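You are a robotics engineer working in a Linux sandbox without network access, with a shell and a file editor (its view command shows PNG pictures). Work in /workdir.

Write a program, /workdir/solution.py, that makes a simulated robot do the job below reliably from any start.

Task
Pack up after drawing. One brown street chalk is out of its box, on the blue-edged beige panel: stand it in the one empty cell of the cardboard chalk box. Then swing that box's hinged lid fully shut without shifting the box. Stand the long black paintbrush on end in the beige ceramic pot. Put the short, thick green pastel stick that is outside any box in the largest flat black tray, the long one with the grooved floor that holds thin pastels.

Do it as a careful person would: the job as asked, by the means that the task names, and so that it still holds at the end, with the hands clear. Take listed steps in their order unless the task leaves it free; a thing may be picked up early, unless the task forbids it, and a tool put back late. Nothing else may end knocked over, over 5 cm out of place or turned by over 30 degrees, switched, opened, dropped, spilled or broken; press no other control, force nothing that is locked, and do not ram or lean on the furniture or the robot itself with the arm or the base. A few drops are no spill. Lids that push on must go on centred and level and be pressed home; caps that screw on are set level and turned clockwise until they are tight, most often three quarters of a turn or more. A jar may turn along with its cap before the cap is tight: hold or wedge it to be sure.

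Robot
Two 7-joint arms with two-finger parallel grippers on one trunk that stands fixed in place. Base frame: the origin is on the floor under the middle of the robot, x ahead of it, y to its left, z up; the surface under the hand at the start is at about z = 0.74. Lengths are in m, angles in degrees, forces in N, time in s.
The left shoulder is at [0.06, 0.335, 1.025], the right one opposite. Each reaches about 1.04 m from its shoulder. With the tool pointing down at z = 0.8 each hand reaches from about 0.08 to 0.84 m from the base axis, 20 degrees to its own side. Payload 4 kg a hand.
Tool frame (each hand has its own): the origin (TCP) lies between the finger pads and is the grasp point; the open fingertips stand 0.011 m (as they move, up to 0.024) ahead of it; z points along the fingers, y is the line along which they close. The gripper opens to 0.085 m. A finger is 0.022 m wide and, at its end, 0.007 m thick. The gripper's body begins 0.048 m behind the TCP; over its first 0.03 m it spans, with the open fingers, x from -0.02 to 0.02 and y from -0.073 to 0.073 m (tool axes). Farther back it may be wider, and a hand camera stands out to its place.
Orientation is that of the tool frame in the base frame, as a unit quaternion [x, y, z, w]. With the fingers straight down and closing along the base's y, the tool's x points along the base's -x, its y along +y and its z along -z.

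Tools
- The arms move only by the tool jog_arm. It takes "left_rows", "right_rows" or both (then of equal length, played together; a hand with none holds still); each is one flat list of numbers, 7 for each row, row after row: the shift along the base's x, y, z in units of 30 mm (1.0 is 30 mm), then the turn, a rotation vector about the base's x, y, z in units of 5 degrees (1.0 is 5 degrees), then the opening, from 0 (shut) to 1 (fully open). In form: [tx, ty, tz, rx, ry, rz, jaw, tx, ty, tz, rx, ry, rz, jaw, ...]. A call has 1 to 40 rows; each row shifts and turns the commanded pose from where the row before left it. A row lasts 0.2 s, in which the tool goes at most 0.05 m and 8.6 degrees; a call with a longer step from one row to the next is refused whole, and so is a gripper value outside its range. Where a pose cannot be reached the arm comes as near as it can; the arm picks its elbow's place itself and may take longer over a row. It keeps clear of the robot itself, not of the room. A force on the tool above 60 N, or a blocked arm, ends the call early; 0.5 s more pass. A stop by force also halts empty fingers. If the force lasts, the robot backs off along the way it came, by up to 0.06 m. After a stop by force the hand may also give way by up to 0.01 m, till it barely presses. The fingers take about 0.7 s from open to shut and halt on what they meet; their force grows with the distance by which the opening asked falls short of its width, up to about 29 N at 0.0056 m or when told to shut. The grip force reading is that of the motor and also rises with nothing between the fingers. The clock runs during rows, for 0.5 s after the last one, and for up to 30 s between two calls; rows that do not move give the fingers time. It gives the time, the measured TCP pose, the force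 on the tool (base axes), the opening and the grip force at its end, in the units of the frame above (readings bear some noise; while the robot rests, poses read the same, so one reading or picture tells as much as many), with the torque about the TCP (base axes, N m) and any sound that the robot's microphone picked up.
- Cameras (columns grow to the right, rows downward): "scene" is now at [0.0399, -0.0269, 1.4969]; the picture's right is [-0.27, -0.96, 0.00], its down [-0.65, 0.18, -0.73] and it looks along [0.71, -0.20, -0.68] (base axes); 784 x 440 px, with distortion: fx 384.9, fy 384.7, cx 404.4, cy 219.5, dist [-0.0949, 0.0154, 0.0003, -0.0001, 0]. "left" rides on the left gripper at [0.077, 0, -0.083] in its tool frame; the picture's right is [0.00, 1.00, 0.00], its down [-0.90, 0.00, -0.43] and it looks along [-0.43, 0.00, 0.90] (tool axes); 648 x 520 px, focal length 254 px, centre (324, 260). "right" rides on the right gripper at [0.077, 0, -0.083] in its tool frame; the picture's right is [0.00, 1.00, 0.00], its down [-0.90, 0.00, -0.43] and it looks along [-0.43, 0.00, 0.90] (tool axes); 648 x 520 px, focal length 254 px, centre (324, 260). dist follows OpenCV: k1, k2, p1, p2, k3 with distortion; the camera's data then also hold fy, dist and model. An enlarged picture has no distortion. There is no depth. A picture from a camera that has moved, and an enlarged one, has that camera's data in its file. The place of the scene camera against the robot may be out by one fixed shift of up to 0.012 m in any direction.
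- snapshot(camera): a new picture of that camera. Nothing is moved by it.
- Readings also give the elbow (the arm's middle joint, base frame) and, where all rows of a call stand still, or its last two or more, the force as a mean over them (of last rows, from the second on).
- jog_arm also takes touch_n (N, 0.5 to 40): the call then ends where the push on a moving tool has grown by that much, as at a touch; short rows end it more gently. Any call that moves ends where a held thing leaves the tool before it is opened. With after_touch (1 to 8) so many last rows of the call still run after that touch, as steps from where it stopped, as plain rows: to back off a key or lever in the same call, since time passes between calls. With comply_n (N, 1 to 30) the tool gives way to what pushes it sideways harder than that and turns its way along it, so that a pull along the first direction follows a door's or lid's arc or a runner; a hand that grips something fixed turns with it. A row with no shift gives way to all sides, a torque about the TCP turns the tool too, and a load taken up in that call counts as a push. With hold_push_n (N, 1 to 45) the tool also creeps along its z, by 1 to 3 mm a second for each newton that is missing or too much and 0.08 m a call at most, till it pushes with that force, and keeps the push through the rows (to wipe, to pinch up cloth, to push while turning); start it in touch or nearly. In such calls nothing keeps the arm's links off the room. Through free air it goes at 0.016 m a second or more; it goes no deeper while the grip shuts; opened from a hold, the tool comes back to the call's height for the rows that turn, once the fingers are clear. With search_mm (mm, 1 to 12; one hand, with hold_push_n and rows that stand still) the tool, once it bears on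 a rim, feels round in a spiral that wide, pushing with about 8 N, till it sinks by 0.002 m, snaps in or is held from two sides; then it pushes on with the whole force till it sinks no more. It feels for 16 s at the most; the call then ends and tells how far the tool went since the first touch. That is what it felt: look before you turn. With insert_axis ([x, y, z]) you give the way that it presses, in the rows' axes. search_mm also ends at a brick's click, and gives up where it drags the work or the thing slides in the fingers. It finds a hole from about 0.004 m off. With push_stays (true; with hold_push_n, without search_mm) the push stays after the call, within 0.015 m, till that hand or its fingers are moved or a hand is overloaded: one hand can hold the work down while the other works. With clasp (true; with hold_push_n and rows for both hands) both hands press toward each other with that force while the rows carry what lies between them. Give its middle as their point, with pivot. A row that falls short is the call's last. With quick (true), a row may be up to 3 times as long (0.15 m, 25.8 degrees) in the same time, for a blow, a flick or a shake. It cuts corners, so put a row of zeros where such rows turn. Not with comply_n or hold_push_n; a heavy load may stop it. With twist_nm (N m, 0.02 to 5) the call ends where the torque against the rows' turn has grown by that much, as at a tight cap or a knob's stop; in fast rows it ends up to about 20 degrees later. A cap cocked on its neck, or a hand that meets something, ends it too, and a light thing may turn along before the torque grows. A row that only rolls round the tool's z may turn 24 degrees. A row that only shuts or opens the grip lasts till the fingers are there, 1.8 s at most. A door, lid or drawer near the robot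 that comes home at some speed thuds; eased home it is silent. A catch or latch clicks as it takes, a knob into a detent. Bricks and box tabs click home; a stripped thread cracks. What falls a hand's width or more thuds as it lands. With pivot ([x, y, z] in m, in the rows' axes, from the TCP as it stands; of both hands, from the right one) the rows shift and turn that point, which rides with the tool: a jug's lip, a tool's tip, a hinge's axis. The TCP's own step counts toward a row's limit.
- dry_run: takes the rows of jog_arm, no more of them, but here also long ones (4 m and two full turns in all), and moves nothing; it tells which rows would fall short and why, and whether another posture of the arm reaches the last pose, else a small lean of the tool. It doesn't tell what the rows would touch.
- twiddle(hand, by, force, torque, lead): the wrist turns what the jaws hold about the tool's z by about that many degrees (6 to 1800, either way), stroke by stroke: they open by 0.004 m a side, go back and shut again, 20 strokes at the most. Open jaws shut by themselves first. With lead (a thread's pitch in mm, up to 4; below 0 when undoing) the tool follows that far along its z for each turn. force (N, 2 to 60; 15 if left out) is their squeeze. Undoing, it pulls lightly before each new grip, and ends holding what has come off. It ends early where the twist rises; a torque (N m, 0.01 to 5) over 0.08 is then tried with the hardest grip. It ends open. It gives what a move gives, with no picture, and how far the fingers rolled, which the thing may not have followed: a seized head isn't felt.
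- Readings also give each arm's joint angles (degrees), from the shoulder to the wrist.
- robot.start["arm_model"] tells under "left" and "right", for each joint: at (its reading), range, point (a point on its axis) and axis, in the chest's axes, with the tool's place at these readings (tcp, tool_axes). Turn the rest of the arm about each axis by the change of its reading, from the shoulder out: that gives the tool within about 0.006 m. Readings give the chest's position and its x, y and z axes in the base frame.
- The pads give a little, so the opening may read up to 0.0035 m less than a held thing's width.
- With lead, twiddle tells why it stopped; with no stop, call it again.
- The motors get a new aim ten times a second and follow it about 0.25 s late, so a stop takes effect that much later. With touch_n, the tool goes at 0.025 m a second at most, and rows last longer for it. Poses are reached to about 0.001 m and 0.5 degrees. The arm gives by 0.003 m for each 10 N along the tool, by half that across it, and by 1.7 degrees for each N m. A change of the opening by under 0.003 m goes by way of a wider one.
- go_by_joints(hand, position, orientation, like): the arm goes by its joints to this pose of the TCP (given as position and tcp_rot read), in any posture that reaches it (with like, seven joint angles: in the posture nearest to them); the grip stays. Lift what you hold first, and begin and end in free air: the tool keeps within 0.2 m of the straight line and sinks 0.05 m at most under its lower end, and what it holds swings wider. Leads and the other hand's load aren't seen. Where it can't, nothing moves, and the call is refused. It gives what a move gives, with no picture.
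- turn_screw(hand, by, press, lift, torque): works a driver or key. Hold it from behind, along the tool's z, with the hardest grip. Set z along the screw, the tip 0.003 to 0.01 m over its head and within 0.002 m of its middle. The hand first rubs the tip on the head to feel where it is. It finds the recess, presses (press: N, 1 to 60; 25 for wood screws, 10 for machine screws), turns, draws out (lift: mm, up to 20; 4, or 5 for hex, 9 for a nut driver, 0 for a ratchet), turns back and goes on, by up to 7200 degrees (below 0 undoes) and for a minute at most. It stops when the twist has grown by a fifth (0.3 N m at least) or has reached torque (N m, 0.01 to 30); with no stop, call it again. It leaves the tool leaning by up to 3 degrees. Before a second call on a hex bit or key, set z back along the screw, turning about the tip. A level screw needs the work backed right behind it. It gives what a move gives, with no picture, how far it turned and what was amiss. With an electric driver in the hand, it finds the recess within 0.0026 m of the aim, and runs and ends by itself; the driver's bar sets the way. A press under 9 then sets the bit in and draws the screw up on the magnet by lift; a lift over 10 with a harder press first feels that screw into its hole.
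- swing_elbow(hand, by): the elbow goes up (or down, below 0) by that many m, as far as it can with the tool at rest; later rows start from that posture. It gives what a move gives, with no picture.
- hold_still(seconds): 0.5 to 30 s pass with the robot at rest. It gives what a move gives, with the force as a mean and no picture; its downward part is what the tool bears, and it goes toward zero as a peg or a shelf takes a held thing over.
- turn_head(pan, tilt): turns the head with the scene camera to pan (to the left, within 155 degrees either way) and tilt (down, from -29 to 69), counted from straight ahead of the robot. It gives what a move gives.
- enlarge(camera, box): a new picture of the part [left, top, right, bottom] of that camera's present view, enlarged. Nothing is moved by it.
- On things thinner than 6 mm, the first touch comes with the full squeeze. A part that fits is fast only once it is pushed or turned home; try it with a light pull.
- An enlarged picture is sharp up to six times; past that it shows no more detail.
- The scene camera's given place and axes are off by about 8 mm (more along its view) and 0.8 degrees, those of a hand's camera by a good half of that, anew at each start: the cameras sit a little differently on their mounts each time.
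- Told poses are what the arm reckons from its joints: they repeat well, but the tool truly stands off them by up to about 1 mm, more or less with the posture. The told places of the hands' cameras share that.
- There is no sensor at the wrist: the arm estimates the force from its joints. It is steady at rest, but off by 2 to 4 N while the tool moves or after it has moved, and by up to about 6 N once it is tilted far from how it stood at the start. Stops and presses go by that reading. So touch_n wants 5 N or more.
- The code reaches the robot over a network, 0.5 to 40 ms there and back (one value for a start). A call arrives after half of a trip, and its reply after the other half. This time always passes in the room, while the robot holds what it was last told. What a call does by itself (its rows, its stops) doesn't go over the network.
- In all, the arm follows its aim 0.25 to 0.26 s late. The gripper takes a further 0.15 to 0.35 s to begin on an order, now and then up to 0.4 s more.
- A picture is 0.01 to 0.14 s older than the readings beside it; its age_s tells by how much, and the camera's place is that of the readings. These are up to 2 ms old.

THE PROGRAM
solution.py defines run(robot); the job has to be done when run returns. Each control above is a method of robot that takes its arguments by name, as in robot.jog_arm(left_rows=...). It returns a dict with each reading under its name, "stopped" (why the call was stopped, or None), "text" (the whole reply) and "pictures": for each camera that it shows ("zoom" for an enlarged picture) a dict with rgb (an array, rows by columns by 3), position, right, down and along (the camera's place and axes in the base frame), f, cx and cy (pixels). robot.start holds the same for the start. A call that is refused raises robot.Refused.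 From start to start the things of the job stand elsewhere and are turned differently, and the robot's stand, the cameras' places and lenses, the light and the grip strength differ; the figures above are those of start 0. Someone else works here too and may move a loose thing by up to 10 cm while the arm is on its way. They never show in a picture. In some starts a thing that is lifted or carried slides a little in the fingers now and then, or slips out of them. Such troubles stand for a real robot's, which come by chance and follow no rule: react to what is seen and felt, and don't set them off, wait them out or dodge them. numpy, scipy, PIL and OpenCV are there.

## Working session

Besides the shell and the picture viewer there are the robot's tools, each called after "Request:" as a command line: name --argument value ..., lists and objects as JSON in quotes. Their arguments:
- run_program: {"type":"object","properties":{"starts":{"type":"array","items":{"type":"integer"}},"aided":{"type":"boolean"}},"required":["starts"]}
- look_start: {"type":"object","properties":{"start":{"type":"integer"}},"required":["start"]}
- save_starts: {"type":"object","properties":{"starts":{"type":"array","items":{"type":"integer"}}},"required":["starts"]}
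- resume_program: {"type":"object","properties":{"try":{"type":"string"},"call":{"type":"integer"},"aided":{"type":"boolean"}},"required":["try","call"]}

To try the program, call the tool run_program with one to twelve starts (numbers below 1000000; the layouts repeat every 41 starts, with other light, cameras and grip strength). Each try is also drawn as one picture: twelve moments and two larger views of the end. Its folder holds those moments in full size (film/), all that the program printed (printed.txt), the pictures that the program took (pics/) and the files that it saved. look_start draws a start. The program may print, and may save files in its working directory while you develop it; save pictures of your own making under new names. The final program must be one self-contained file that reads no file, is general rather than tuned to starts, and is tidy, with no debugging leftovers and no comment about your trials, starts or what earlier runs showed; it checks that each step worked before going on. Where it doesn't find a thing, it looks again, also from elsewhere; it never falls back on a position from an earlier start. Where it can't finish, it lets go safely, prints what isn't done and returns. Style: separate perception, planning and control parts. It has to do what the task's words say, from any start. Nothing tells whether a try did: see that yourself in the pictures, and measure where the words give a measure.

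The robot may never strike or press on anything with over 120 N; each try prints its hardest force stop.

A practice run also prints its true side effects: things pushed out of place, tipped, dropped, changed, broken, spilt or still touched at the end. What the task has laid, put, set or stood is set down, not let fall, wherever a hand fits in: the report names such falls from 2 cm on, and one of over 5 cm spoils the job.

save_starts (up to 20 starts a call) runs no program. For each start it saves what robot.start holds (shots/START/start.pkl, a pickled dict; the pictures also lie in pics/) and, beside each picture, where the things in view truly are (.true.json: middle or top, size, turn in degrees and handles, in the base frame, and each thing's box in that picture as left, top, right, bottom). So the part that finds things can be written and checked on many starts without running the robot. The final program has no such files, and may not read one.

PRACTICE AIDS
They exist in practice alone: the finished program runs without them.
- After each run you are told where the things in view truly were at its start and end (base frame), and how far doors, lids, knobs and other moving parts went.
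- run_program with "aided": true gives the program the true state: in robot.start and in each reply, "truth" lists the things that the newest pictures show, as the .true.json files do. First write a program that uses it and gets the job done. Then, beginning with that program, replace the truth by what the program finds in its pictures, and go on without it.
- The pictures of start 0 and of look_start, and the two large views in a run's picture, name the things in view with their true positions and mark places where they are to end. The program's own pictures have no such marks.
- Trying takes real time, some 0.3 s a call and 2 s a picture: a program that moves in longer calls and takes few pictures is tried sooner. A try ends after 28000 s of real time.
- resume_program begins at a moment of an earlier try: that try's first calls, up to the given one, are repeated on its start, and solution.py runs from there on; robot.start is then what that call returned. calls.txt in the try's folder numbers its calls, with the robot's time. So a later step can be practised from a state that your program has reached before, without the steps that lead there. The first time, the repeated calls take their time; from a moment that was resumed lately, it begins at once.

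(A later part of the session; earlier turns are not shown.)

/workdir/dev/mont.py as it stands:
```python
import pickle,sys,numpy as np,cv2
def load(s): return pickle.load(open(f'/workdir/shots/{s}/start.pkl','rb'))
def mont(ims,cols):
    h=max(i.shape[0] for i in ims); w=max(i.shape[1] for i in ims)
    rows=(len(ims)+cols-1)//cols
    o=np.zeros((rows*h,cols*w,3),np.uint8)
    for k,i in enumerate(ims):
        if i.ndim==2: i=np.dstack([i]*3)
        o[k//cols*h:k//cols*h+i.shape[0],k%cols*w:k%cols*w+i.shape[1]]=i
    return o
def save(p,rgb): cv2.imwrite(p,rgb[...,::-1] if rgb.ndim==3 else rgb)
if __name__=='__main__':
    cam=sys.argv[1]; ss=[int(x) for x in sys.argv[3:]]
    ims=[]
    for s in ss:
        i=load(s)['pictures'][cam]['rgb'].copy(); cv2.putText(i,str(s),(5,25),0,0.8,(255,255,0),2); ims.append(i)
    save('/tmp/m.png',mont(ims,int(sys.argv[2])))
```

Request:
run_program --starts '[0]' --aided true

```text
start 0: the program ran to its end; ended at 21 s after 15 calls; force stops 0; side effects: none; picture: runs/003_start0/film.png
truly, at the start (base frame, m): street chalk middle [0.969, 0.212, 0.761], turned -135.0 degrees; empty cell of the chalk box top [0.641, 0.178, 0.743], turned -135.0 degrees; chalk box lid middle [0.7, 0.078, 0.875], turned to 101.0 degrees (shut 0.0, open 112.0); bristle brush middle [0.677, -0.121, 0.746], turned -127.0 degrees; pencil pot middle [0.945, -0.206, 0.788], turned 56.0 degrees; soft half stick middle [0.479, -0.095, 0.747], turned -171.0 degrees; slotted pastel tray top [0.938, -0.541, 0.752], turned -135.0 degrees; electric pencil sharpener middle [0.601, -0.297, 0.801], turned -135.0 degrees; shavings tray middle [0.592, -0.288, 0.765], turned -135.0 degrees; street chalk middle [0.579, 0.116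, 0.778], turned -149.0 degrees; street chalk middle [0.6, 0.136, 0.778], turned -149.0 degrees; street chalk middle [0.599, 0.096, 0.778], turned -149.0 degrees; street chalk middle [0.621, 0.157, 0.778], turned -149.0 degrees; street chalk middle [0.62, 0.116, 0.778], turned -149.0 degrees; street chalk middle [0.641, 0.137, 0.778], turned -149.0 degrees
truly, at the end (base frame, m): street chalk middle [0.969, 0.212, 0.761], turned -135.0 degrees; empty cell of the chalk box top [0.641, 0.178, 0.743], turned -135.0 degrees; chalk box lid middle [0.7, 0.078, 0.875], turned to 101.0 degrees (shut 0.0, open 112.0); bristle brush middle [0.677, -0.121, 0.746], turned -127.0 degrees; pencil pot middle [0.945, -0.206, 0.788], turned 56.0 degrees; soft half stick middle [0.479, -0.095, 0.747], turned -171.0 degrees; slotted pastel tray top [0.938, -0.541, 0.752], turned -135.0 degrees; electric pencil sharpener middle [0.601, -0.297, 0.801], turned -135.0 degrees; shavings tray middle [0.592, -0.288, 0.765], turned -135.0 degrees; hard pastel middle [0.779, -0.444, 0.751], turned -45.0 degrees; hard pastel middle [0.771, -0.451, 0.751], turned -45.0 degrees; soft half stick middle [0.686, -0.233, 0.747], turned -135.0 degrees; hard pastel middle [0.79, -0.487, 0.751], turned -45.0 degrees; hard pastel middle [0.864, -0.414, 0.756], turned 133.0 degrees; hard pastel middle [0.866, -0.387, 0.751], turned -45.0 degrees; hard pastel middle [0.874, -0.409, 0.757], turned 132.0 degrees
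truly, parts that move: chalk box lid turns from 0 (shut) to 112 (open) degrees: 101 at the start, 101 to 101 on the way, 101 at the end
2, 21.1, 56.2, 110.3, 170.1] elb [0.4111, -0.4041, 1.2462] None
{'stopped': None, 'text': 'every row is in reach', 'every row is in reach': '', 'truth': [{'name': 'street chalk', 'centre': [0.969, 0.212, 0.761], 'size': [0.071, 0.025, 0.025], 'yaw': -135.0, 'tilt': 0, 'foot_top_z': [0.749, 0.774]}, {'name': 'empty cell of the chalk box', 'top': [0.641, 0.178, 0.743], 'size': [0.028, 0.027], 'yaw': -135.0}, {'name': 'chalk box lid', 'centre': [0.7, 0.078, 0.875], 'handles': [[0.707, 0.071, 0.928]], 'moves': 'turns', 'axis': [0.71, 0.71, 0.0], 'pivot': [0.691, 0.086, 0.816], 'now': 101.0, 'shut_open': [0.0, 112.0]}, {'name': 'bristle brush', 'centre': [0.677, -0.121, 0.746], 'size': [0.22, 0.012, 0.012], 'yaw': -127.0, 'tilt': 0, 'foot_top_z': [0.74, 0.752]}, {'name': 'pencil pot', 'centre': [0.945, -0.206, 0.788], 'size': [0.074, 0.072, 0.095], 'yaw': 56.0, 'tilt': 0, 'foot_top_z': [0.74, 0.835]}, {'name': 'soft half stick', 'centre': [0.479, -0.095, 0.747], 'size': [0.038, 0.014, 0.014], 'yaw': -171.0, 'tilt': 0, 'foot_top_z': [0.74, 0.754]}, {'name': 'slotted pastel tray', 'top': [0.938, -0.541, 0.752], 'size': [0.23, 0.444], 'yaw': -135.0}, {'name': 'electric pencil sharpener', 'centre': [0.601, -0.297, 0.801], 'size': [0.092, 0.1, 0.122], 'yaw': -135.0, 'tilt': 0, 'foot_top_z': [0.74, 0.862]}, {'name': 'shavings tray', 'centre': [0.592, -0.288, 0.765], 'size': [0.07, 0.106, 0.038], 'yaw': -135.0, 'tilt': 0, 'foot_top_z': [0.746, 0.784]}, {'name': 'hard pastel', 'centre': [0.779, -0.444, 0.751], 'size': [0.045, 0.007, 0.007], 'yaw': -45.0, 'tilt': 0, 'foot_top_z': [0.747, 0.754]}, {'name': 'hard pastel', 'centre': [0.771, -0.451, 0.751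], 'size': [0.04, 0.007, 0.007], 'yaw': -45.0, 'tilt': 0, 'foot_top_z': [0.747, 0.754]}, {'name': 'soft half stick', 'centre': [0.686, -0.233, 0.747], 'size': [0.038, 0.014, 0.014], 'yaw': -135.0, 'tilt': 0, 'foot_top_z': [0.74, 0.754]}, {'name': 'hard pastel', 'centre': [0.79, -0.487, 0.751], 'size': [0.049, 0.007, 0.007], 'yaw': -45.0, 'tilt': 0, 'foot_top_z': [0.747, 0.754]}, {'name': 'hard pastel', 'centre': [0.864, -0.414, 0.756], 'size': [0.096, 0.007, 0.007], 'yaw': 133.0, 'tilt': 0, 'foot_top_z': [0.752, 0.759]}, {'name': 'hard pastel', 'centre': [0.866, -0.387, 0.751], 'size': [0.092, 0.007, 0.007], 'yaw': -45.0, 'tilt': 0, 'foot_top_z': [0.747, 0.754]}, {'name': 'hard pastel', 'centre': [0.874, -0.409, 0.757], 'size': [0.094, 0.007, 0.007], 'yaw': 132.0, 'tilt': 27, 'foot_top_z': [0.751, 0.762]}], 'pictures': {}}
```

```bash
cd /workdir; ls runs/003_start0 runs/003_start0/pics; cut -c1-330 runs/003_start0/printed.txt | grep -v truth | head -90; cat runs/003_start0/calls.txt | cut -c1-150
```

```text
runs/003_start0:
calls.txt
film
film.png
head0.pkl
head1.pkl
head2.pkl
l0.pkl
l0z.pkl
pics
printed.txt
r0.pkl
r0z.pkl
solution.py
z0.pkl
z1.pkl
z2.pkl

runs/003_start0/pics:
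000_left.json
000_left.png
000_right.json
000_right.png
000_scene.json
000_scene.png
008_scene.json
008_scene.png
009_zoom.json
009_zoom.png
010_zoom.json
010_zoom.png
011_zoom.json
011_zoom.png
013_zoom.json
013_zoom.png
017_zoom.json
017_zoom.png
left to [0.35 0.5  1.1 ] err [-0.0007  0.0003  0.0007] 0.3 q [-91.7, 33.5, -101.8, 91.7, 32.7, 94.8, 171.0] elb [0.0398, 0.5561, 1.3789] None
dict_keys(['stopped', 'text', 't', 'left_position', 'left_tcp_rot', 'left_ft_force', 'left_ft_torque', 'left_width', 'left_grip_force', 'left_joint angles', 'left_elbow', 'right_position', 'right_tcp_rot', 'right_ft_force', 'right_ft_torque', 'right_width', 'right_grip_force', 'right_joint angles', 'right_elbow', "left joints al
t: 3.3
left_position: [0.3493, 0.5003, 1.1007]
left_tcp_rot: [0.001, 1.0, -0.002, 0.002]
left_ft_force: [-0.2, -0.7, 1.1]
left_ft_torque: [-0.02, -0.1, 0.08]
left_width: 0.0851
left_grip_force: 0.0
left_joint angles: [-91.7, 33.5, -101.8, 91.7, 32.7, 94.8, 171.0]
left_elbow: [0.0398, 0.5561, 1.3789]
right_position: [0.3973, -0.2319, 1.1234]
right_tcp_rot: [0.0, 1.0, 0.001, 0.0]
right_ft_force: [1.0, 0.4, -0.1]
right_ft_torque: [-0.11, 0.1, -0.04]
right_width: 0.0851
right_grip_force: 0.0
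right_joint angles: [-43.0, 21.3, -84.1, 85.4, 21.2, 92.1, 140.1]
right_elbow: [0.16, -0.4391, 1.419]
left joints allow a turn about the tool's z of: [30.0, -360.0]
chest position: [0.0001, -0.0, 1.0248]
chest axes: [[1.0, 0.0, 0.0], [0.0, 1.0, 0.0], [0.0, 0.0, 1.0]]
head pan, tilt: [-15.7, 42.7]
right to [ 0.25 -0.45  1.1 ] err [0.0011 0.0004 0.0011] 0.1 q [-104.0, 41.2, -129.3, 105.6, 31.4, 101.5, 153.5] elb [-0.022, -0.592, 1.344] None
dict_keys([])
dict_keys([])
dict_keys([])
t: 11.9
left_position: [0.3495, 0.4999, 1.1006]
left_tcp_rot: [0.0, 1.0, 0.001, 0.0]
left_ft_force: [1.0, 0.7, 0.7]
left_ft_torque: [-0.25, 0.06, 0.14]
left_width: 0.0851
left_grip_force: 0.1
left_joint angles: [-91.5, 33.2, -101.5, 91.7, 32.7, 94.8, 170.9]
left_elbow: [0.041, 0.555, 1.3801]
right_position: [0.2507, -0.45, 1.1007]
right_tcp_rot: [0.0, 1.0, 0.0, 0.001]
right_ft_force: [0.0, 1.1, -0.1]
right_ft_torque: [-0.25, -0.03, 0.06]
right_width: 0.0851
right_grip_force: 0.1
right_joint angles: [-104.1, 41.3, -129.4, 105.7, 31.4, 101.5, 153.5]
right_elbow: [-0.022, -0.592, 1.344]
chest position: [0.0001, -0.0, 1.0248]
chest axes: [[1.0, 0.0, 0.0], [0.0, 1.0, 0.0], [0.0, 0.0, 1.0]]
head pan, tilt: [-12.1, 40.0]
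taken
1.89 times; it has an f, cx and cy of its own
{'position': array([ 0.044 , -0.0214,  1.5017]), 'right': array([-0.209 , -0.9779,  0.    ]), 'down': array([-0.628 ,  0.1342, -0.7666]), 'along': array([ 0.7496, -0.1602, -0.6422]), 'f': 727.9, 'cx': 400.9, 'cy': 235.7, 'age_s': 0.028, 'rgb': (443, 784, 3)}
{'position': array([ 0.044 , -0.0214,  1.5017]), 'right': array([-0.209 , -0.9779,  0.    ]), 'down': array([-0.628 ,  0.1342, -0.7665]), 'along': array([ 0.7496, -0.1602, -0.6422]), 'f': 1106.6, 'cx': 699.6, 'cy': 145.9, 'age_s': 0.021, 'rgb': (443, 784, 3)}
left to [0.62 0.2  1.  ] err [ 0.0001 -0.0007 -0.0005] 0.1 q [-10.9, 51.9, -64.9, 57.7, 45.6, 92.9, 140.9] elb [0.38, 0.401, 1.289] None
{'position': array([0.5429, 0.1995, 1.0828]), 'right': array([-3.e-04,  1.e+00,  1.e-04]), 'down': array([9.034e-01, 2.000e-04, 4.286e-01]), 'along': array([ 4.286e-01,  3.000e-04, -9.034e-01]), 'f': 440.5, 'cx': 365.6, 'cy': 277.3, 'age_s': 0.02, 'rgb': (520, 648, 3)}
left to [0.45 0.3  1.05] err [0.     0.0004 0.0003] 0.5 q [-46.2, 31.6, -81.3, 91.1, 31.6, 84.3, 143.1] elb [0.2009, 0.4931, 1.386] None
right to [ 0.7  -0.35  1.05] err [-0.0014 -0.0004  0.0007] 0.1 q [-10.5, 59.1, -65.2, 21.1, 56.2, 110.3, 170.1] elb [0.4111, -0.4041, 1.2462] None
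1 3.3 s jog_arm
2 6.1 s jog_arm
3 7.7 s turn_head
4 10.2 s turn_head
5 11.9 s turn_head
6 11.9 s snapshot
7 11.9 s enlarge
8 12.0 s enlarge
9 12.0 s enlarge
10 14.9 s jog_arm
11 15.0 s enlarge
12 16.7 s jog_arm
13 20.6 s jog_arm
14 20.7 s enlarge
15 20.7 s dry_run
```

View /workdir/runs/003_start0/pics/009_zoom.png

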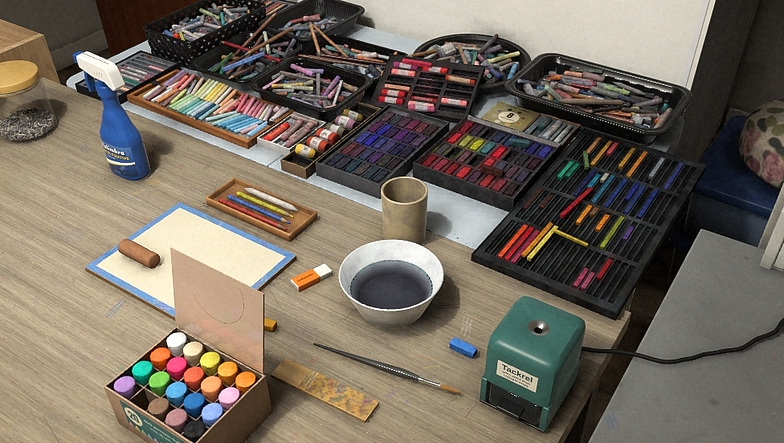

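View /workdir/runs/003_start0/pics/010_zoom.png

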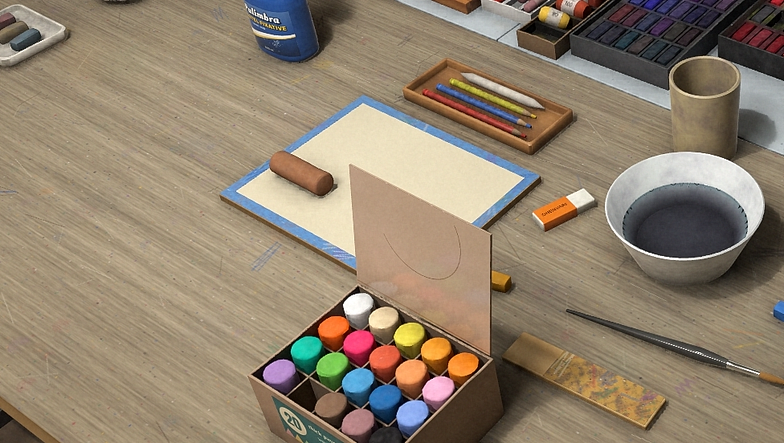

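View /workdir/runs/003_start0/pics/013_zoom.png

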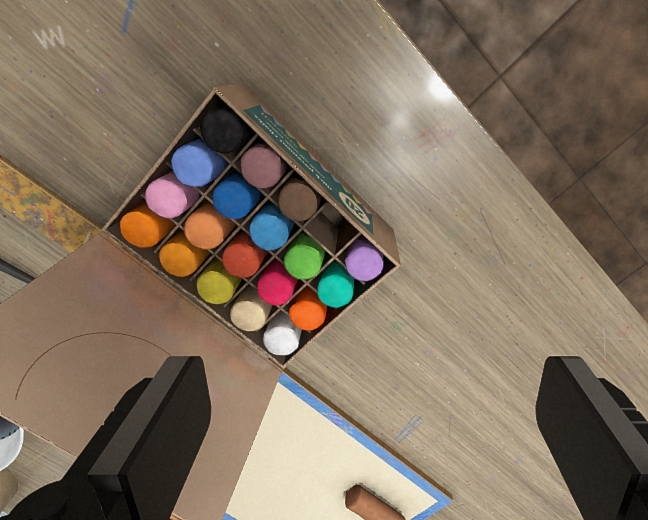

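View /workdir/runs/003_start0/pics/017_zoom.png

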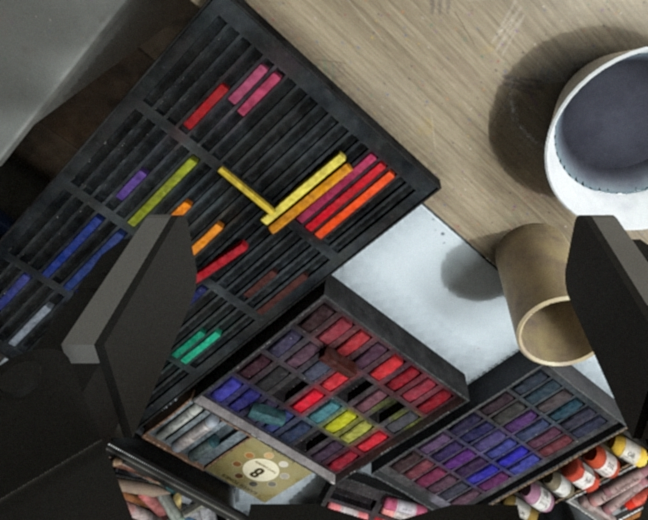

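View /workdir/runs/003_start0/film.png

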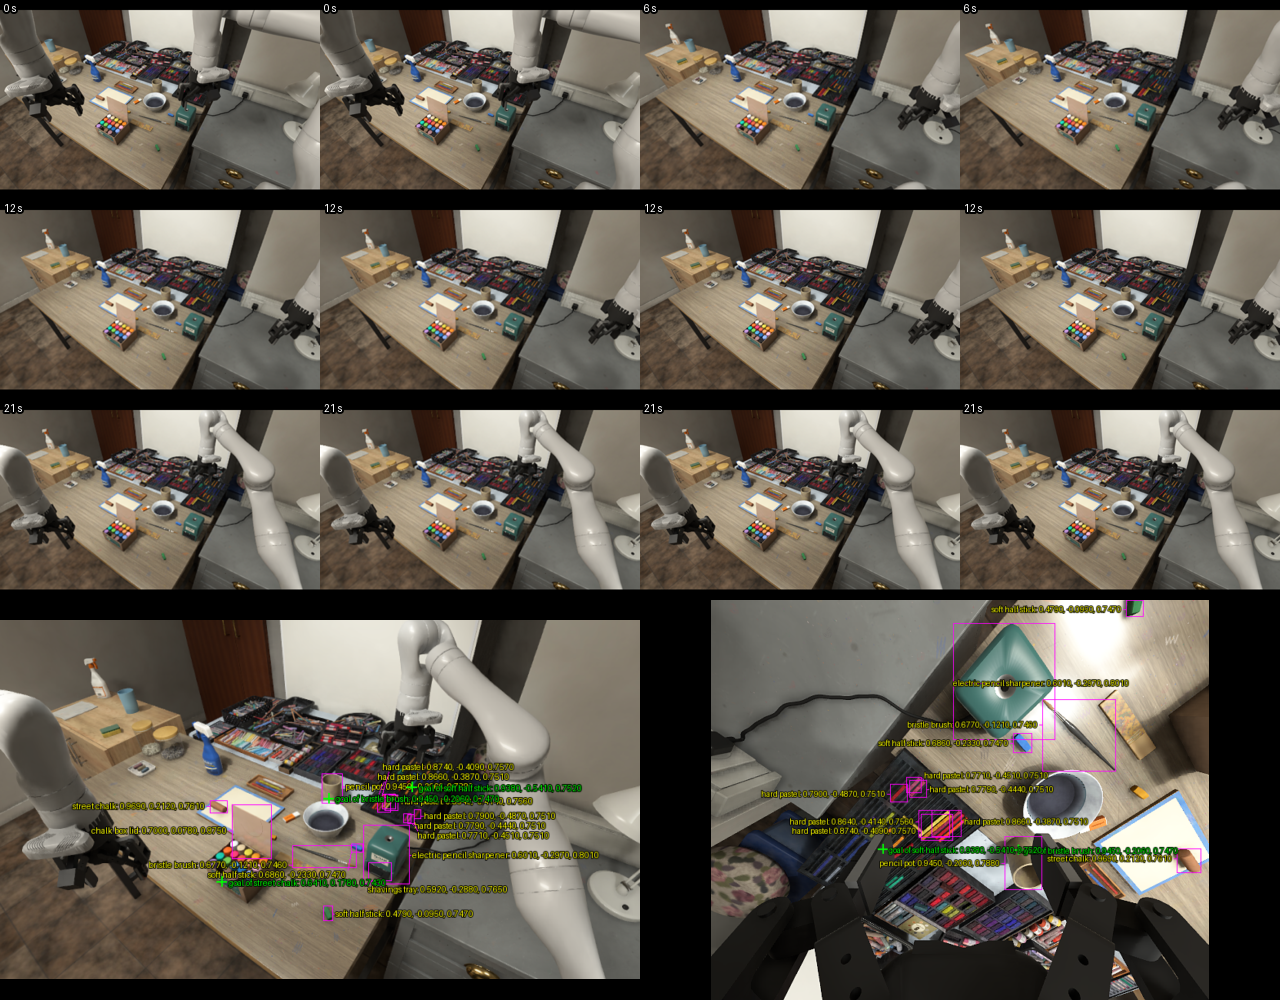

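```bash
cd /workdir; cat > dev/base.py <<'E'
import numpy as np, cv2, pickle
from scipy.spatial.transform import Rotation as Rot
np.set_printoptions(suppress=True,precision=4,linewidth=200)
def unit(v):
    v=np.asarray(v,float); return v/np.linalg.norm(v)
def frame(z,x):
    z=unit(z); x=unit(np.asarray(x,float)-z*np.dot(x,z)); return np.column_stack([x,np.cross(z,x),z])
def aim(head,dip,cam_up=True):
    h=np.radians(head); d=np.radians(dip)
    z=np.array([np.cos(h)*np.cos(d),np.sin(h)*np.cos(d),-np.sin(d)])
    x=np.array([np.cos(h)*np.sin(d),np.sin(h)*np.sin(d),np.cos(d)])
    return frame(z,x if cam_up else -x)
def swing_twist(R0,R1):
    a=np.cross(R0[:,2],R1[:,2]); s=np.linalg.norm(a)
    sw=a/s*np.arctan2(s,R0[:,2]@R1[:,2]) if s>1e-9 else np.zeros(3)
    M=(Rot.from_rotvec(sw).as_matrix()@R0).T@R1
    return sw,np.arctan2(M[1,0],M[0,0])
class Ctl:
    def __init__(s,robot):
        s.r=robot; s.last=robot.start; s.jaw={h:min(1,s.last[h+'_width']/0.085) if s.last[h+'_grip_force']<5 else 0. for h in('left','right')}; s.n=0
    def pose(s,h): return np.array(s.last[h+'_position']),Rot.from_quat(s.last[h+'_tcp_rot']).as_matrix()
    def move(s,h,p,R=None,jaw=None,step=0.04,turn=7.5,**kw):
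        p0,R0=s.pose(h); R=R0 if R is None else R; p=np.array(p,float)
        if jaw is not None: s.jaw[h]=jaw
        sw,tw=swing_twist(R0,R)
        j7=s.last[h+'_joint angles'][6]; sg=1 if h=='left' else -1
        if abs(tw)>1.5:
            tw=min([tw,tw-2*np.pi*np.sign(tw)],key=lambda t:abs(j7+sg*np.degrees(t)))
        d=p-p0
        n=int(max(1,np.ceil(np.linalg.norm(d)/step),np.ceil(np.degrees(np.hypot(np.linalg.norm(sw),tw))/turn)))
        Rs=[Rot.from_rotvec(sw*k/n).as_matrix()@R0@Rot.from_rotvec([0,0,tw*k/n]).as_matrix() for k in range(n+1)]
        rows=[list(d/n/0.03)+list(Rot.from_matrix(Rs[k+1]@Rs[k].T).as_rotvec(degrees=True)/5)+[s.jaw[h]] for k in range(n)]
        for i in range(0,n,40):
            s.last=s.r.jog_arm(**{h+'_rows':[float(x) for r in rows[i:i+40] for x in r]},**kw)
            if s.last['stopped']: break
        p1,R1=s.pose(h)
        print(h,'to',np.round(p,3),'err',np.round(p1-p,4),round(np.degrees(Rot.from_matrix(R1@R.T).magnitude()),1),'q',s.last[h+'_joint angles'],'elb',s.last[h+'_elbow'],'F',s.last[h+'_ft_force'],'w',s.last[h+'_width'],s.last['stopped'] or '',[l for l in s.last['text'].split('\n') if not l.startswith(('left_','right_','chest','head','t:','left joints','right joints'))])
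        return s.last
    def grip(s,h,jaw,n=3):
        s.jaw[h]=jaw
        s.last=s.r.jog_arm(**{h+'_rows':[0,0,0,0,0,0,jaw]*n})
        print('grip',h,jaw,s.last[h+'_width'],s.last[h+'_grip_force'],s.last[h+'_ft_force'],s.last['stopped'])
    def keep(s,name,rep):
        rep=dict(rep); rep['state']={k:v for k,v in s.last.items() if k not in('pictures','truth','text')}
        pickle.dump(rep,open(f'{name}.pkl','wb'))
        for k,p in rep['pictures'].items(): cv2.imwrite(f'{name}.png',p['rgb'][...,::-1])
        return rep
    def snap(s,name,cam): return s.keep(name,s.r.snapshot(camera=cam))
    def zoom(s,name,cam,box): return s.keep(name,s.r.enlarge(camera=cam,box=[int(b) for b in box]))
    def szoom(s,name,P,w):
        if not hasattr(s,'sc'): s.sc=s.r.snapshot(camera='scene')['pictures']['scene']
        c=s.sc; d=np.array(P)-c['position']; x,y=d@c['right']/(d@c['along']),d@c['down']/(d@c['along'])
        k=1+c['dist'][0]*(x*x+y*y); u,v=c['cx']+c['f']*x*k,c['cy']+c['f']*y*k
        return s.zoom(name,'scene',[u-w,v-w*.56,u+w,v+w*.56])
def find(rep,name,f=lambda t:True):
    return [t for t in rep.get('truth',[]) if t['name']==name and f(t)]
E
cat dev/base.py > solution.py; cat >> solution.py <<'E'
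def run(robot):
    c=Ctl(robot)
    P=np.array([0.969,0.212,0.761])
    c.szoom('s0',P,65)
    c.szoom('s1',[0.65,0.13,0.81],65)
    R=aim(-2,33)
    c.move('left',[0.7,0.3,1.05],aim(-2,50))
    c.move('left',P-0.1*R[:,2]+[0,0,0.04],R)
    c.snap('a0','left'); c.zoom('a1','left',[224,180,424,340])
    G=P+[-0.008,0,0.0115]
    c.move('left',G+[0,0,0.04],R)
    c.snap('a2','left')
    c.move('left',G,R,step=0.01)
    c.snap('a3','left'); c.snap('a3s','scene')
    for j in (0.7,0.55,0.4,0.):
        c.grip('left',j,2)
        r=c.snap(f'a4_{j}','left'); print(find(r,'street chalk',lambda t:t['centre'][0]>0.85))
    c.move('left',G+[-0.02,0,0.05],R,step=0.01)
    r=c.snap('a5','left'); print(find(r,'street chalk',lambda t:t['centre'][0]>0.85))
    c.szoom('s2',G+[-0.02,0,0.05],65)
E
```

```text
(no output)
```

Request:
run_program --starts '[0]' --aided true

```text
start 0: the program ran to its end; ended at 19 s after 23 calls; force stops 0; side effects: chalk box chalk is still touched; picture: runs/004_start0/film.png
truly, at the start (base frame, m): street chalk middle [0.969, 0.212, 0.761], turned -135.0 degrees; empty cell of the chalk box top [0.641, 0.178, 0.743], turned -135.0 degrees; chalk box lid middle [0.7, 0.078, 0.875], turned to 101.0 degrees (shut 0.0, open 112.0); bristle brush middle [0.677, -0.121, 0.746], turned -127.0 degrees; pencil pot middle [0.945, -0.206, 0.788], turned 56.0 degrees; soft half stick middle [0.479, -0.095, 0.747], turned -171.0 degrees; slotted pastel tray top [0.938, -0.541, 0.752], turned -135.0 degrees; electric pencil sharpener middle [0.601, -0.297, 0.801], turned -135.0 degrees; shavings tray middle [0.592, -0.288, 0.765], turned -135.0 degrees; street chalk middle [0.579, 0.116, 0.778], turned -149.0 degrees;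 street chalk middle [0.6, 0.136, 0.778], turned -149.0 degrees; street chalk middle [0.599, 0.096, 0.778], turned -149.0 degrees; street chalk middle [0.621, 0.157, 0.778], turned -149.0 degrees; street chalk middle [0.62, 0.116, 0.778], turned -149.0 degrees; street chalk middle [0.641, 0.137, 0.778], turned -149.0 degrees
truly, at the end (base frame, m): street chalk middle [0.966, 0.213, 0.809], turned 178.0 degrees; chalk box lid middle [0.7, 0.078, 0.875], turned to 101.0 degrees (shut 0.0, open 112.0); bristle brush middle [0.677, -0.121, 0.746], turned -127.0 degrees; pencil pot middle [0.945, -0.206, 0.788], turned 56.0 degrees; soft half stick middle [0.479, -0.095, 0.747], turned -171.0 degrees; sanded pastel panel middle [0.948, 0.134, 0.744], turned -135.0 degrees; blunt pastel pencil middle [1.047, 0.035, 0.749], turned -135.0 degrees; street chalk middle [0.722, 0.139, 0.778], turned -149.0 degrees; blunt pastel pencil middle [1.059, 0.023, 0.749], turned -135.0 degrees; pencil tray middle [1.063, 0.019, 0.748], turned -135.0 degrees; soft half stick middle [0.791, 0.033, 0.747], turned -125.0 degrees; street chalk middle [0.702, 0.159, 0.778], turned -149.0 degrees; blunt pastel pencil middle [1.07, 0.012, 0.749], turned -135.0 degrees; street chalk middle [0.701, 0.118, 0.779], turned -149.0 degrees; street chalk middle [0.682, 0.179, 0.778], turned -149.0 degrees; large blending stump middle [1.081, 0.001, 0.75], turned -135.0 degrees
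truly, parts that move: chalk box lid turns from 0 (shut) to 112 (open) degrees: 101 at the start, 101 to 101 on the way, 101 at the end
left to [0.7  0.3  1.05] err [ 0.      0.0003 -0.0008] 0.3 q [3.8, 21.6, 1.6, 92.6, -1.1, 25.8, 0.3] elb [0.2148, 0.3251, 1.4159] F [1.1, -0.3, 1.4] w 0.0851  []
left to [0.885 0.215 0.855] err [-0.0006 -0.0002  0.0001] 0.2 q [17.4, 58.0, 12.9, 78.4, -5.2, -12.0, -8.6] elb [0.403, 0.228, 1.2461] F [2.2, -1.5, 1.4] w 0.0851  []
left to [0.961 0.212 0.812] err [-0.0005 -0.0003  0.0002] 0.2 q [14.8, 70.5, 13.0, 56.1, -5.8, -2.3, -9.0] elb [0.4449, 0.2338, 1.1641] F [0.5, -1.4, 1.2] w 0.0851  []
left to [0.961 0.212 0.772] err [0.0007 0.0009 0.0001] 0.5 q [15.3, 74.8, 14.4, 54.4, -7.2, -4.5, -9.8] elb [0.4542, 0.228, 1.1339] F [0.9, -0.9, 0.7] w 0.0851  []
grip left 0.7 0.0591 0.7 [1.1, -0.9, 0.5] None
[{'name': 'street chalk', 'centre': [0.971, 0.218, 0.761], 'size': [0.071, 0.025, 0.025], 'yaw': -136.0, 'tilt': 0, 'foot_top_z': [0.749, 0.774]}]
grip left 0.55 0.0472 0.0 [0.3, -1.1, 0.3] None
[{'name': 'street chalk', 'centre': [0.978, 0.221, 0.761], 'size': [0.071, 0.025, 0.025], 'yaw': -146.0, 'tilt': 0, 'foot_top_z': [0.749, 0.774]}]
grip left 0.4 0.0343 0.1 [0.2, -1.1, 0.6] None
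[{'name': 'street chalk', 'centre': [0.986, 0.219, 0.761], 'size': [0.071, 0.025, 0.025], 'yaw': -162.0, 'tilt': 0, 'foot_top_z': [0.749, 0.774]}]
grip left 0.0 0.0251 29.1 [1.3, -0.6, 2.3] None
[{'name': 'street chalk', 'centre': [0.987, 0.213, 0.761], 'size': [0.071, 0.025, 0.025], 'yaw': 179.0, 'tilt': 0, 'foot_top_z': [0.749, 0.774]}]
left to [0.941 0.212 0.822] err [-0.0004  0.0001 -0.0017] 0.2 q [15.5, 67.3, 12.9, 62.4, -5.7, -5.0, -8.8] elb [0.436, 0.231, 1.1859] F [1.4, -0.9, 0.7] w 0.0251  []
[{'name': 'street chalk', 'centre': [0.966, 0.213, 0.808], 'size': [0.071, 0.025, 0.025], 'yaw': 178.0, 'tilt': 0, 'foot_top_z': [0.796, 0.821]}]
```

```bash
cd /workdir; cat > dev/m.py <<'E'
import sys,cv2,numpy as np
sys.path.insert(0,'/workdir/dev')
from mont import mont
cols=int(sys.argv[1]); W=int(sys.argv[2]); ims=[]
for p in sys.argv[3:]:
    i=cv2.imread(p)
    if i is None: print('missing',p); continue
    i=cv2.resize(i,None,fx=W/i.shape[1],fy=W/i.shape[1],interpolation=cv2.INTER_AREA); cv2.putText(i,p.split('/')[-1][:-4] if len(set(q.rsplit('/',1)[0] for q in sys.argv[3:]))==1 else '/'.join(p.split('/')[-2:])[:-4],(4,14),0,0.5,(0,255,255),1); ims.append(i)
cv2.imwrite('/tmp/m.png',mont(ims,cols))
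E
cd runs/004_start0; python3 ../../dev/m.py 3 520 ./s0.png ./s1.png ./s2.png ./a0.png ./a1.png ./a3.png ./a4_0.55.png ./a4_0.0.png ./a5.png
```

```text
(no output)
```

View /tmp/m.png

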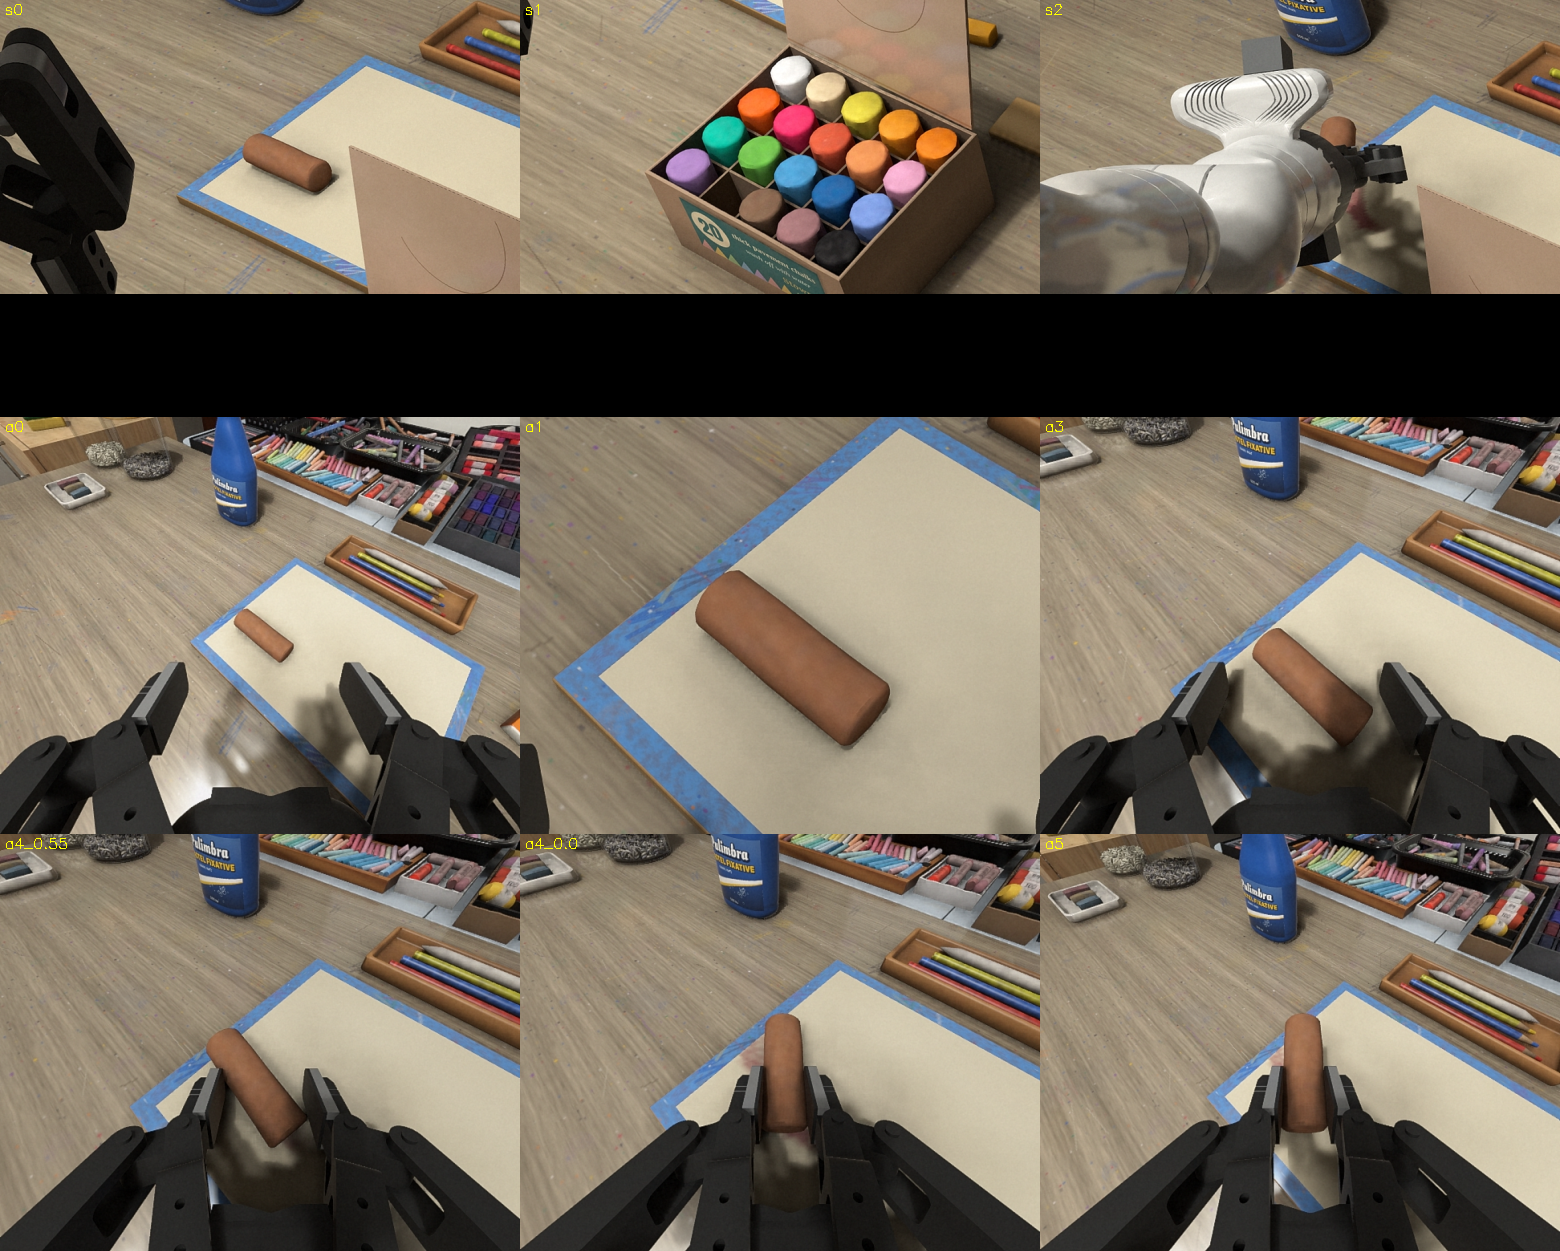

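```bash
cd /workdir/runs/004_start0; python3 -c "
import cv2,numpy as np
a=cv2.imread('a5.png')[170:400,220:440]; b=cv2.imread('a4_0.0.png')[170:400,220:440]; c=cv2.imread('s2.png')[130:360,420:640]
cv2.imwrite('/tmp/m.png',cv2.resize(np.hstack([b,a,c]),None,fx=2.2,fy=2.2,interpolation=cv2.INTER_CUBIC))"
```

```text
(no output)
```

View /tmp/m.png

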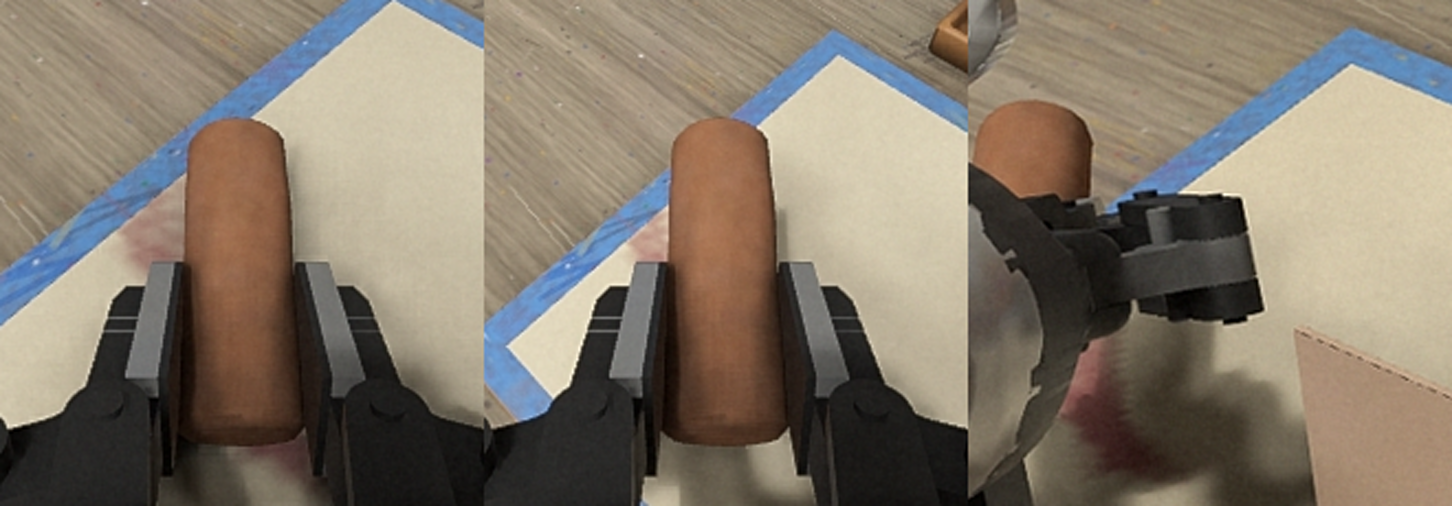

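```bash
cd /workdir; cat dev/base.py > solution.py; cat >> solution.py <<'E'
def run(robot):
    c=Ctl(robot)
    c.move('right',[0.25,-0.45,1.1])
    robot.turn_head(pan=5,tilt=35)
    sc=robot.snapshot(camera='scene')['pictures']['scene']
    mid=sc['position']+0.75*sc['along']
    z=sc['right']
    R=frame(z,-sc['down'])
    p=mid+0.1*z
    print(p,R)
    c.move('left',p,R)
    for j in (1,0):
        c.grip('left',j,5); c.zoom(f'side{j}','scene',[270,140,510,290])
    R=frame(z,-sc['along'])
    c.move('left',p,R)
    for j in (0,0.3,0.6,1):
        c.grip('left',j,5); c.zoom(f'top{j}','scene',[270,140,510,290])
E
```

```text
(no output)
```

Request:
run_program --starts '[0]'

```text
start 0: the program ran to its end; ended at 29 s after 17 calls; force stops 0; side effects: none; picture: runs/005_start0/film.png
truly, at the start (base frame, m): street chalk middle [0.969, 0.212, 0.761], turned -135.0 degrees; empty cell of the chalk box top [0.641, 0.178, 0.743], turned -135.0 degrees; chalk box lid middle [0.7, 0.078, 0.875], turned to 101.0 degrees (shut 0.0, open 112.0); bristle brush middle [0.677, -0.121, 0.746], turned -127.0 degrees; pencil pot middle [0.945, -0.206, 0.788], turned 56.0 degrees; soft half stick middle [0.479, -0.095, 0.747], turned -171.0 degrees; slotted pastel tray top [0.938, -0.541, 0.752], turned -135.0 degrees; electric pencil sharpener middle [0.601, -0.297, 0.801], turned -135.0 degrees; shavings tray middle [0.592, -0.288, 0.765], turned -135.0 degrees; street chalk middle [0.579, 0.116, 0.778], turned -149.0 degrees; street chalk middle [0.6, 0.136, 0.778], turned -149.0 degrees; street chalk middle [0.599, 0.096, 0.778], turned -149.0 degrees; street chalk middle [0.621, 0.157, 0.778], turned -149.0 degrees; street chalk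 middle [0.62, 0.116, 0.778], turned -149.0 degrees; street chalk middle [0.641, 0.137, 0.778], turned -149.0 degrees
truly, at the end (base frame, m): street chalk middle [0.969, 0.212, 0.761], turned -135.0 degrees; empty cell of the chalk box top [0.641, 0.178, 0.743], turned -135.0 degrees; chalk box lid middle [0.7, 0.078, 0.875], turned to 101.0 degrees (shut 0.0, open 112.0); bristle brush middle [0.677, -0.121, 0.746], turned -127.0 degrees; pencil pot middle [0.945, -0.206, 0.788], turned 56.0 degrees; soft half stick middle [0.479, -0.095, 0.747], turned -171.0 degrees; slotted pastel tray top [0.938, -0.541, 0.752], turned -135.0 degrees; street chalk middle [0.639, 0.056, 0.778], turned -149.0 degrees; street chalk middle [0.66, 0.077, 0.778], turned -149.0 degrees; street chalk middle [0.619, 0.076, 0.778], turned -149.0 degrees; street chalk middle [0.68, 0.097, 0.778], turned -149.0 degrees; street chalk middle [0.64, 0.097, 0.779], turned -149.0 degrees; sanding paddle middle [0.659, -0.037, 0.743], turned -132.0 degrees; street chalk middle [0.599, 0.096, 0.778], turned -149.0 degrees; street chalk middle [0.66, 0.117, 0.778], turned -149.0 degrees; street chalk middle [0.701, 0.118, 0.779], turned -149.0 degrees
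truly, parts that move: chalk box lid turns from 0 (shut) to 112 (open) degrees: 101 at the start, 101 to 101 on the way, 101 at the end
right to [ 0.25 -0.45  1.1 ] err [ 0.0011 -0.0002 -0.0005] 0.0 q [-104.0, 41.5, -129.3, 105.8, 31.5, 101.4, 153.4] elb [-0.022, -0.593, 1.3431] F [0.3, 0.5, -0.4] w 0.0851  []
[ 0.6715 -0.0356  1.0815] [[ 0.5703 -0.8166  0.0887]
 [ 0.0508 -0.0727 -0.9961]
 [ 0.8199  0.5725  0.    ]]
left to [ 0.671 -0.036  1.082] err [ 0.0005 -0.     -0.0012] 0.4 q [-12.1, 59.8, -36.7, 73.2, -72.6, 60.6, 91.0] elb [0.412, 0.4119, 1.24] F [2.6, 0.3, 0.9] w 0.0851  []
grip left 1 0.0851 0.1 [2.3, -0.3, 0.8] None
grip left 0 0.0 23.4 [2.2, 0.0, 0.1] None
left to [ 0.671 -0.036  1.082] err [ 0.001  -0.0009 -0.0005] 1.3 q [-2.7, 55.2, -16.5, 73.3, -86.3, 72.4, -175.7] elb [0.404, 0.352, 1.2661] F [3.1, -0.9, 0.9] w 0.0  []
grip left 0 0.0 23.7 [3.9, -1.3, 0.8] None
grip left 0.3 0.0261 0.0 [3.9, -1.0, 0.9] None
grip left 0.6 0.0508 0.1 [3.8, -0.6, 0.7] None
grip left 1 0.0848 0.1 [3.3, 0.6, 0.9] None
```

```bash
cd /workdir/runs/005_start0; cat > /tmp/a.py <<'E'
import pickle,cv2,numpy as np,sys
sys.path.insert(0,'/workdir/dev')
from mont import *
from scipy.spatial.transform import Rotation as Rot
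ims=[]
for n in ['side1','side0','top0','top0.3','top0.6','top1']:
    r=pickle.load(open(n+'.pkl','rb')); c=r['pictures']['zoom']; st=r['state']
    p=np.array(st['left_position']); R=Rot.from_quat(st['left_tcp_rot']).as_matrix()
    s=2000; zz,aa=np.meshgrid(np.arange(-0.32,0.06,1/s),np.arange(0.125,-0.085,-1/s))
    P=p+zz[...,None]*R[:,2]+aa[...,None]*R[:,0 if n[0]=='s' else 1]-c['position']
    u=c['cx']+c['f']*(P@c['right'])/(P@c['along']); v=c['cy']+c['f']*(P@c['down'])/(P@c['along'])
    im=cv2.remap(c['rgb'],u.astype('f4'),v.astype('f4'),cv2.INTER_LINEAR)
    im=(255*(im/255.)**0.6).astype('u1'); ov=im.copy()
    for z in range(-300,60,20):
        x=int((z/1000+0.32)*s); cv2.line(ov,(x,0),(x,999),(255,0,0) if z==0 else (0,255,255),1); cv2.putText(im,str(z),(x-12,12),0,0.33,(255,255,0)); cv2.putText(ov,str(z),(x-12,12),0,0.33,(255,255,0))
    for a in range(-80,125,20):
        y=int((0.125-a/1000)*s); cv2.line(ov,(0,y),(999,y),(255,0,0) if a==0 else (0,255,255),1); cv2.putText(im,str(a),(0,y),0,0.35,(255,255,0)); cv2.putText(ov,str(a),(0,y),0,0.35,(255,255,0))
    ims.append(cv2.addWeighted(im,.7,ov,.3,0))
save('/tmp/m.png',mont(ims,2))
E
python3 /tmp/a.py
```

```text
(no output)
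```

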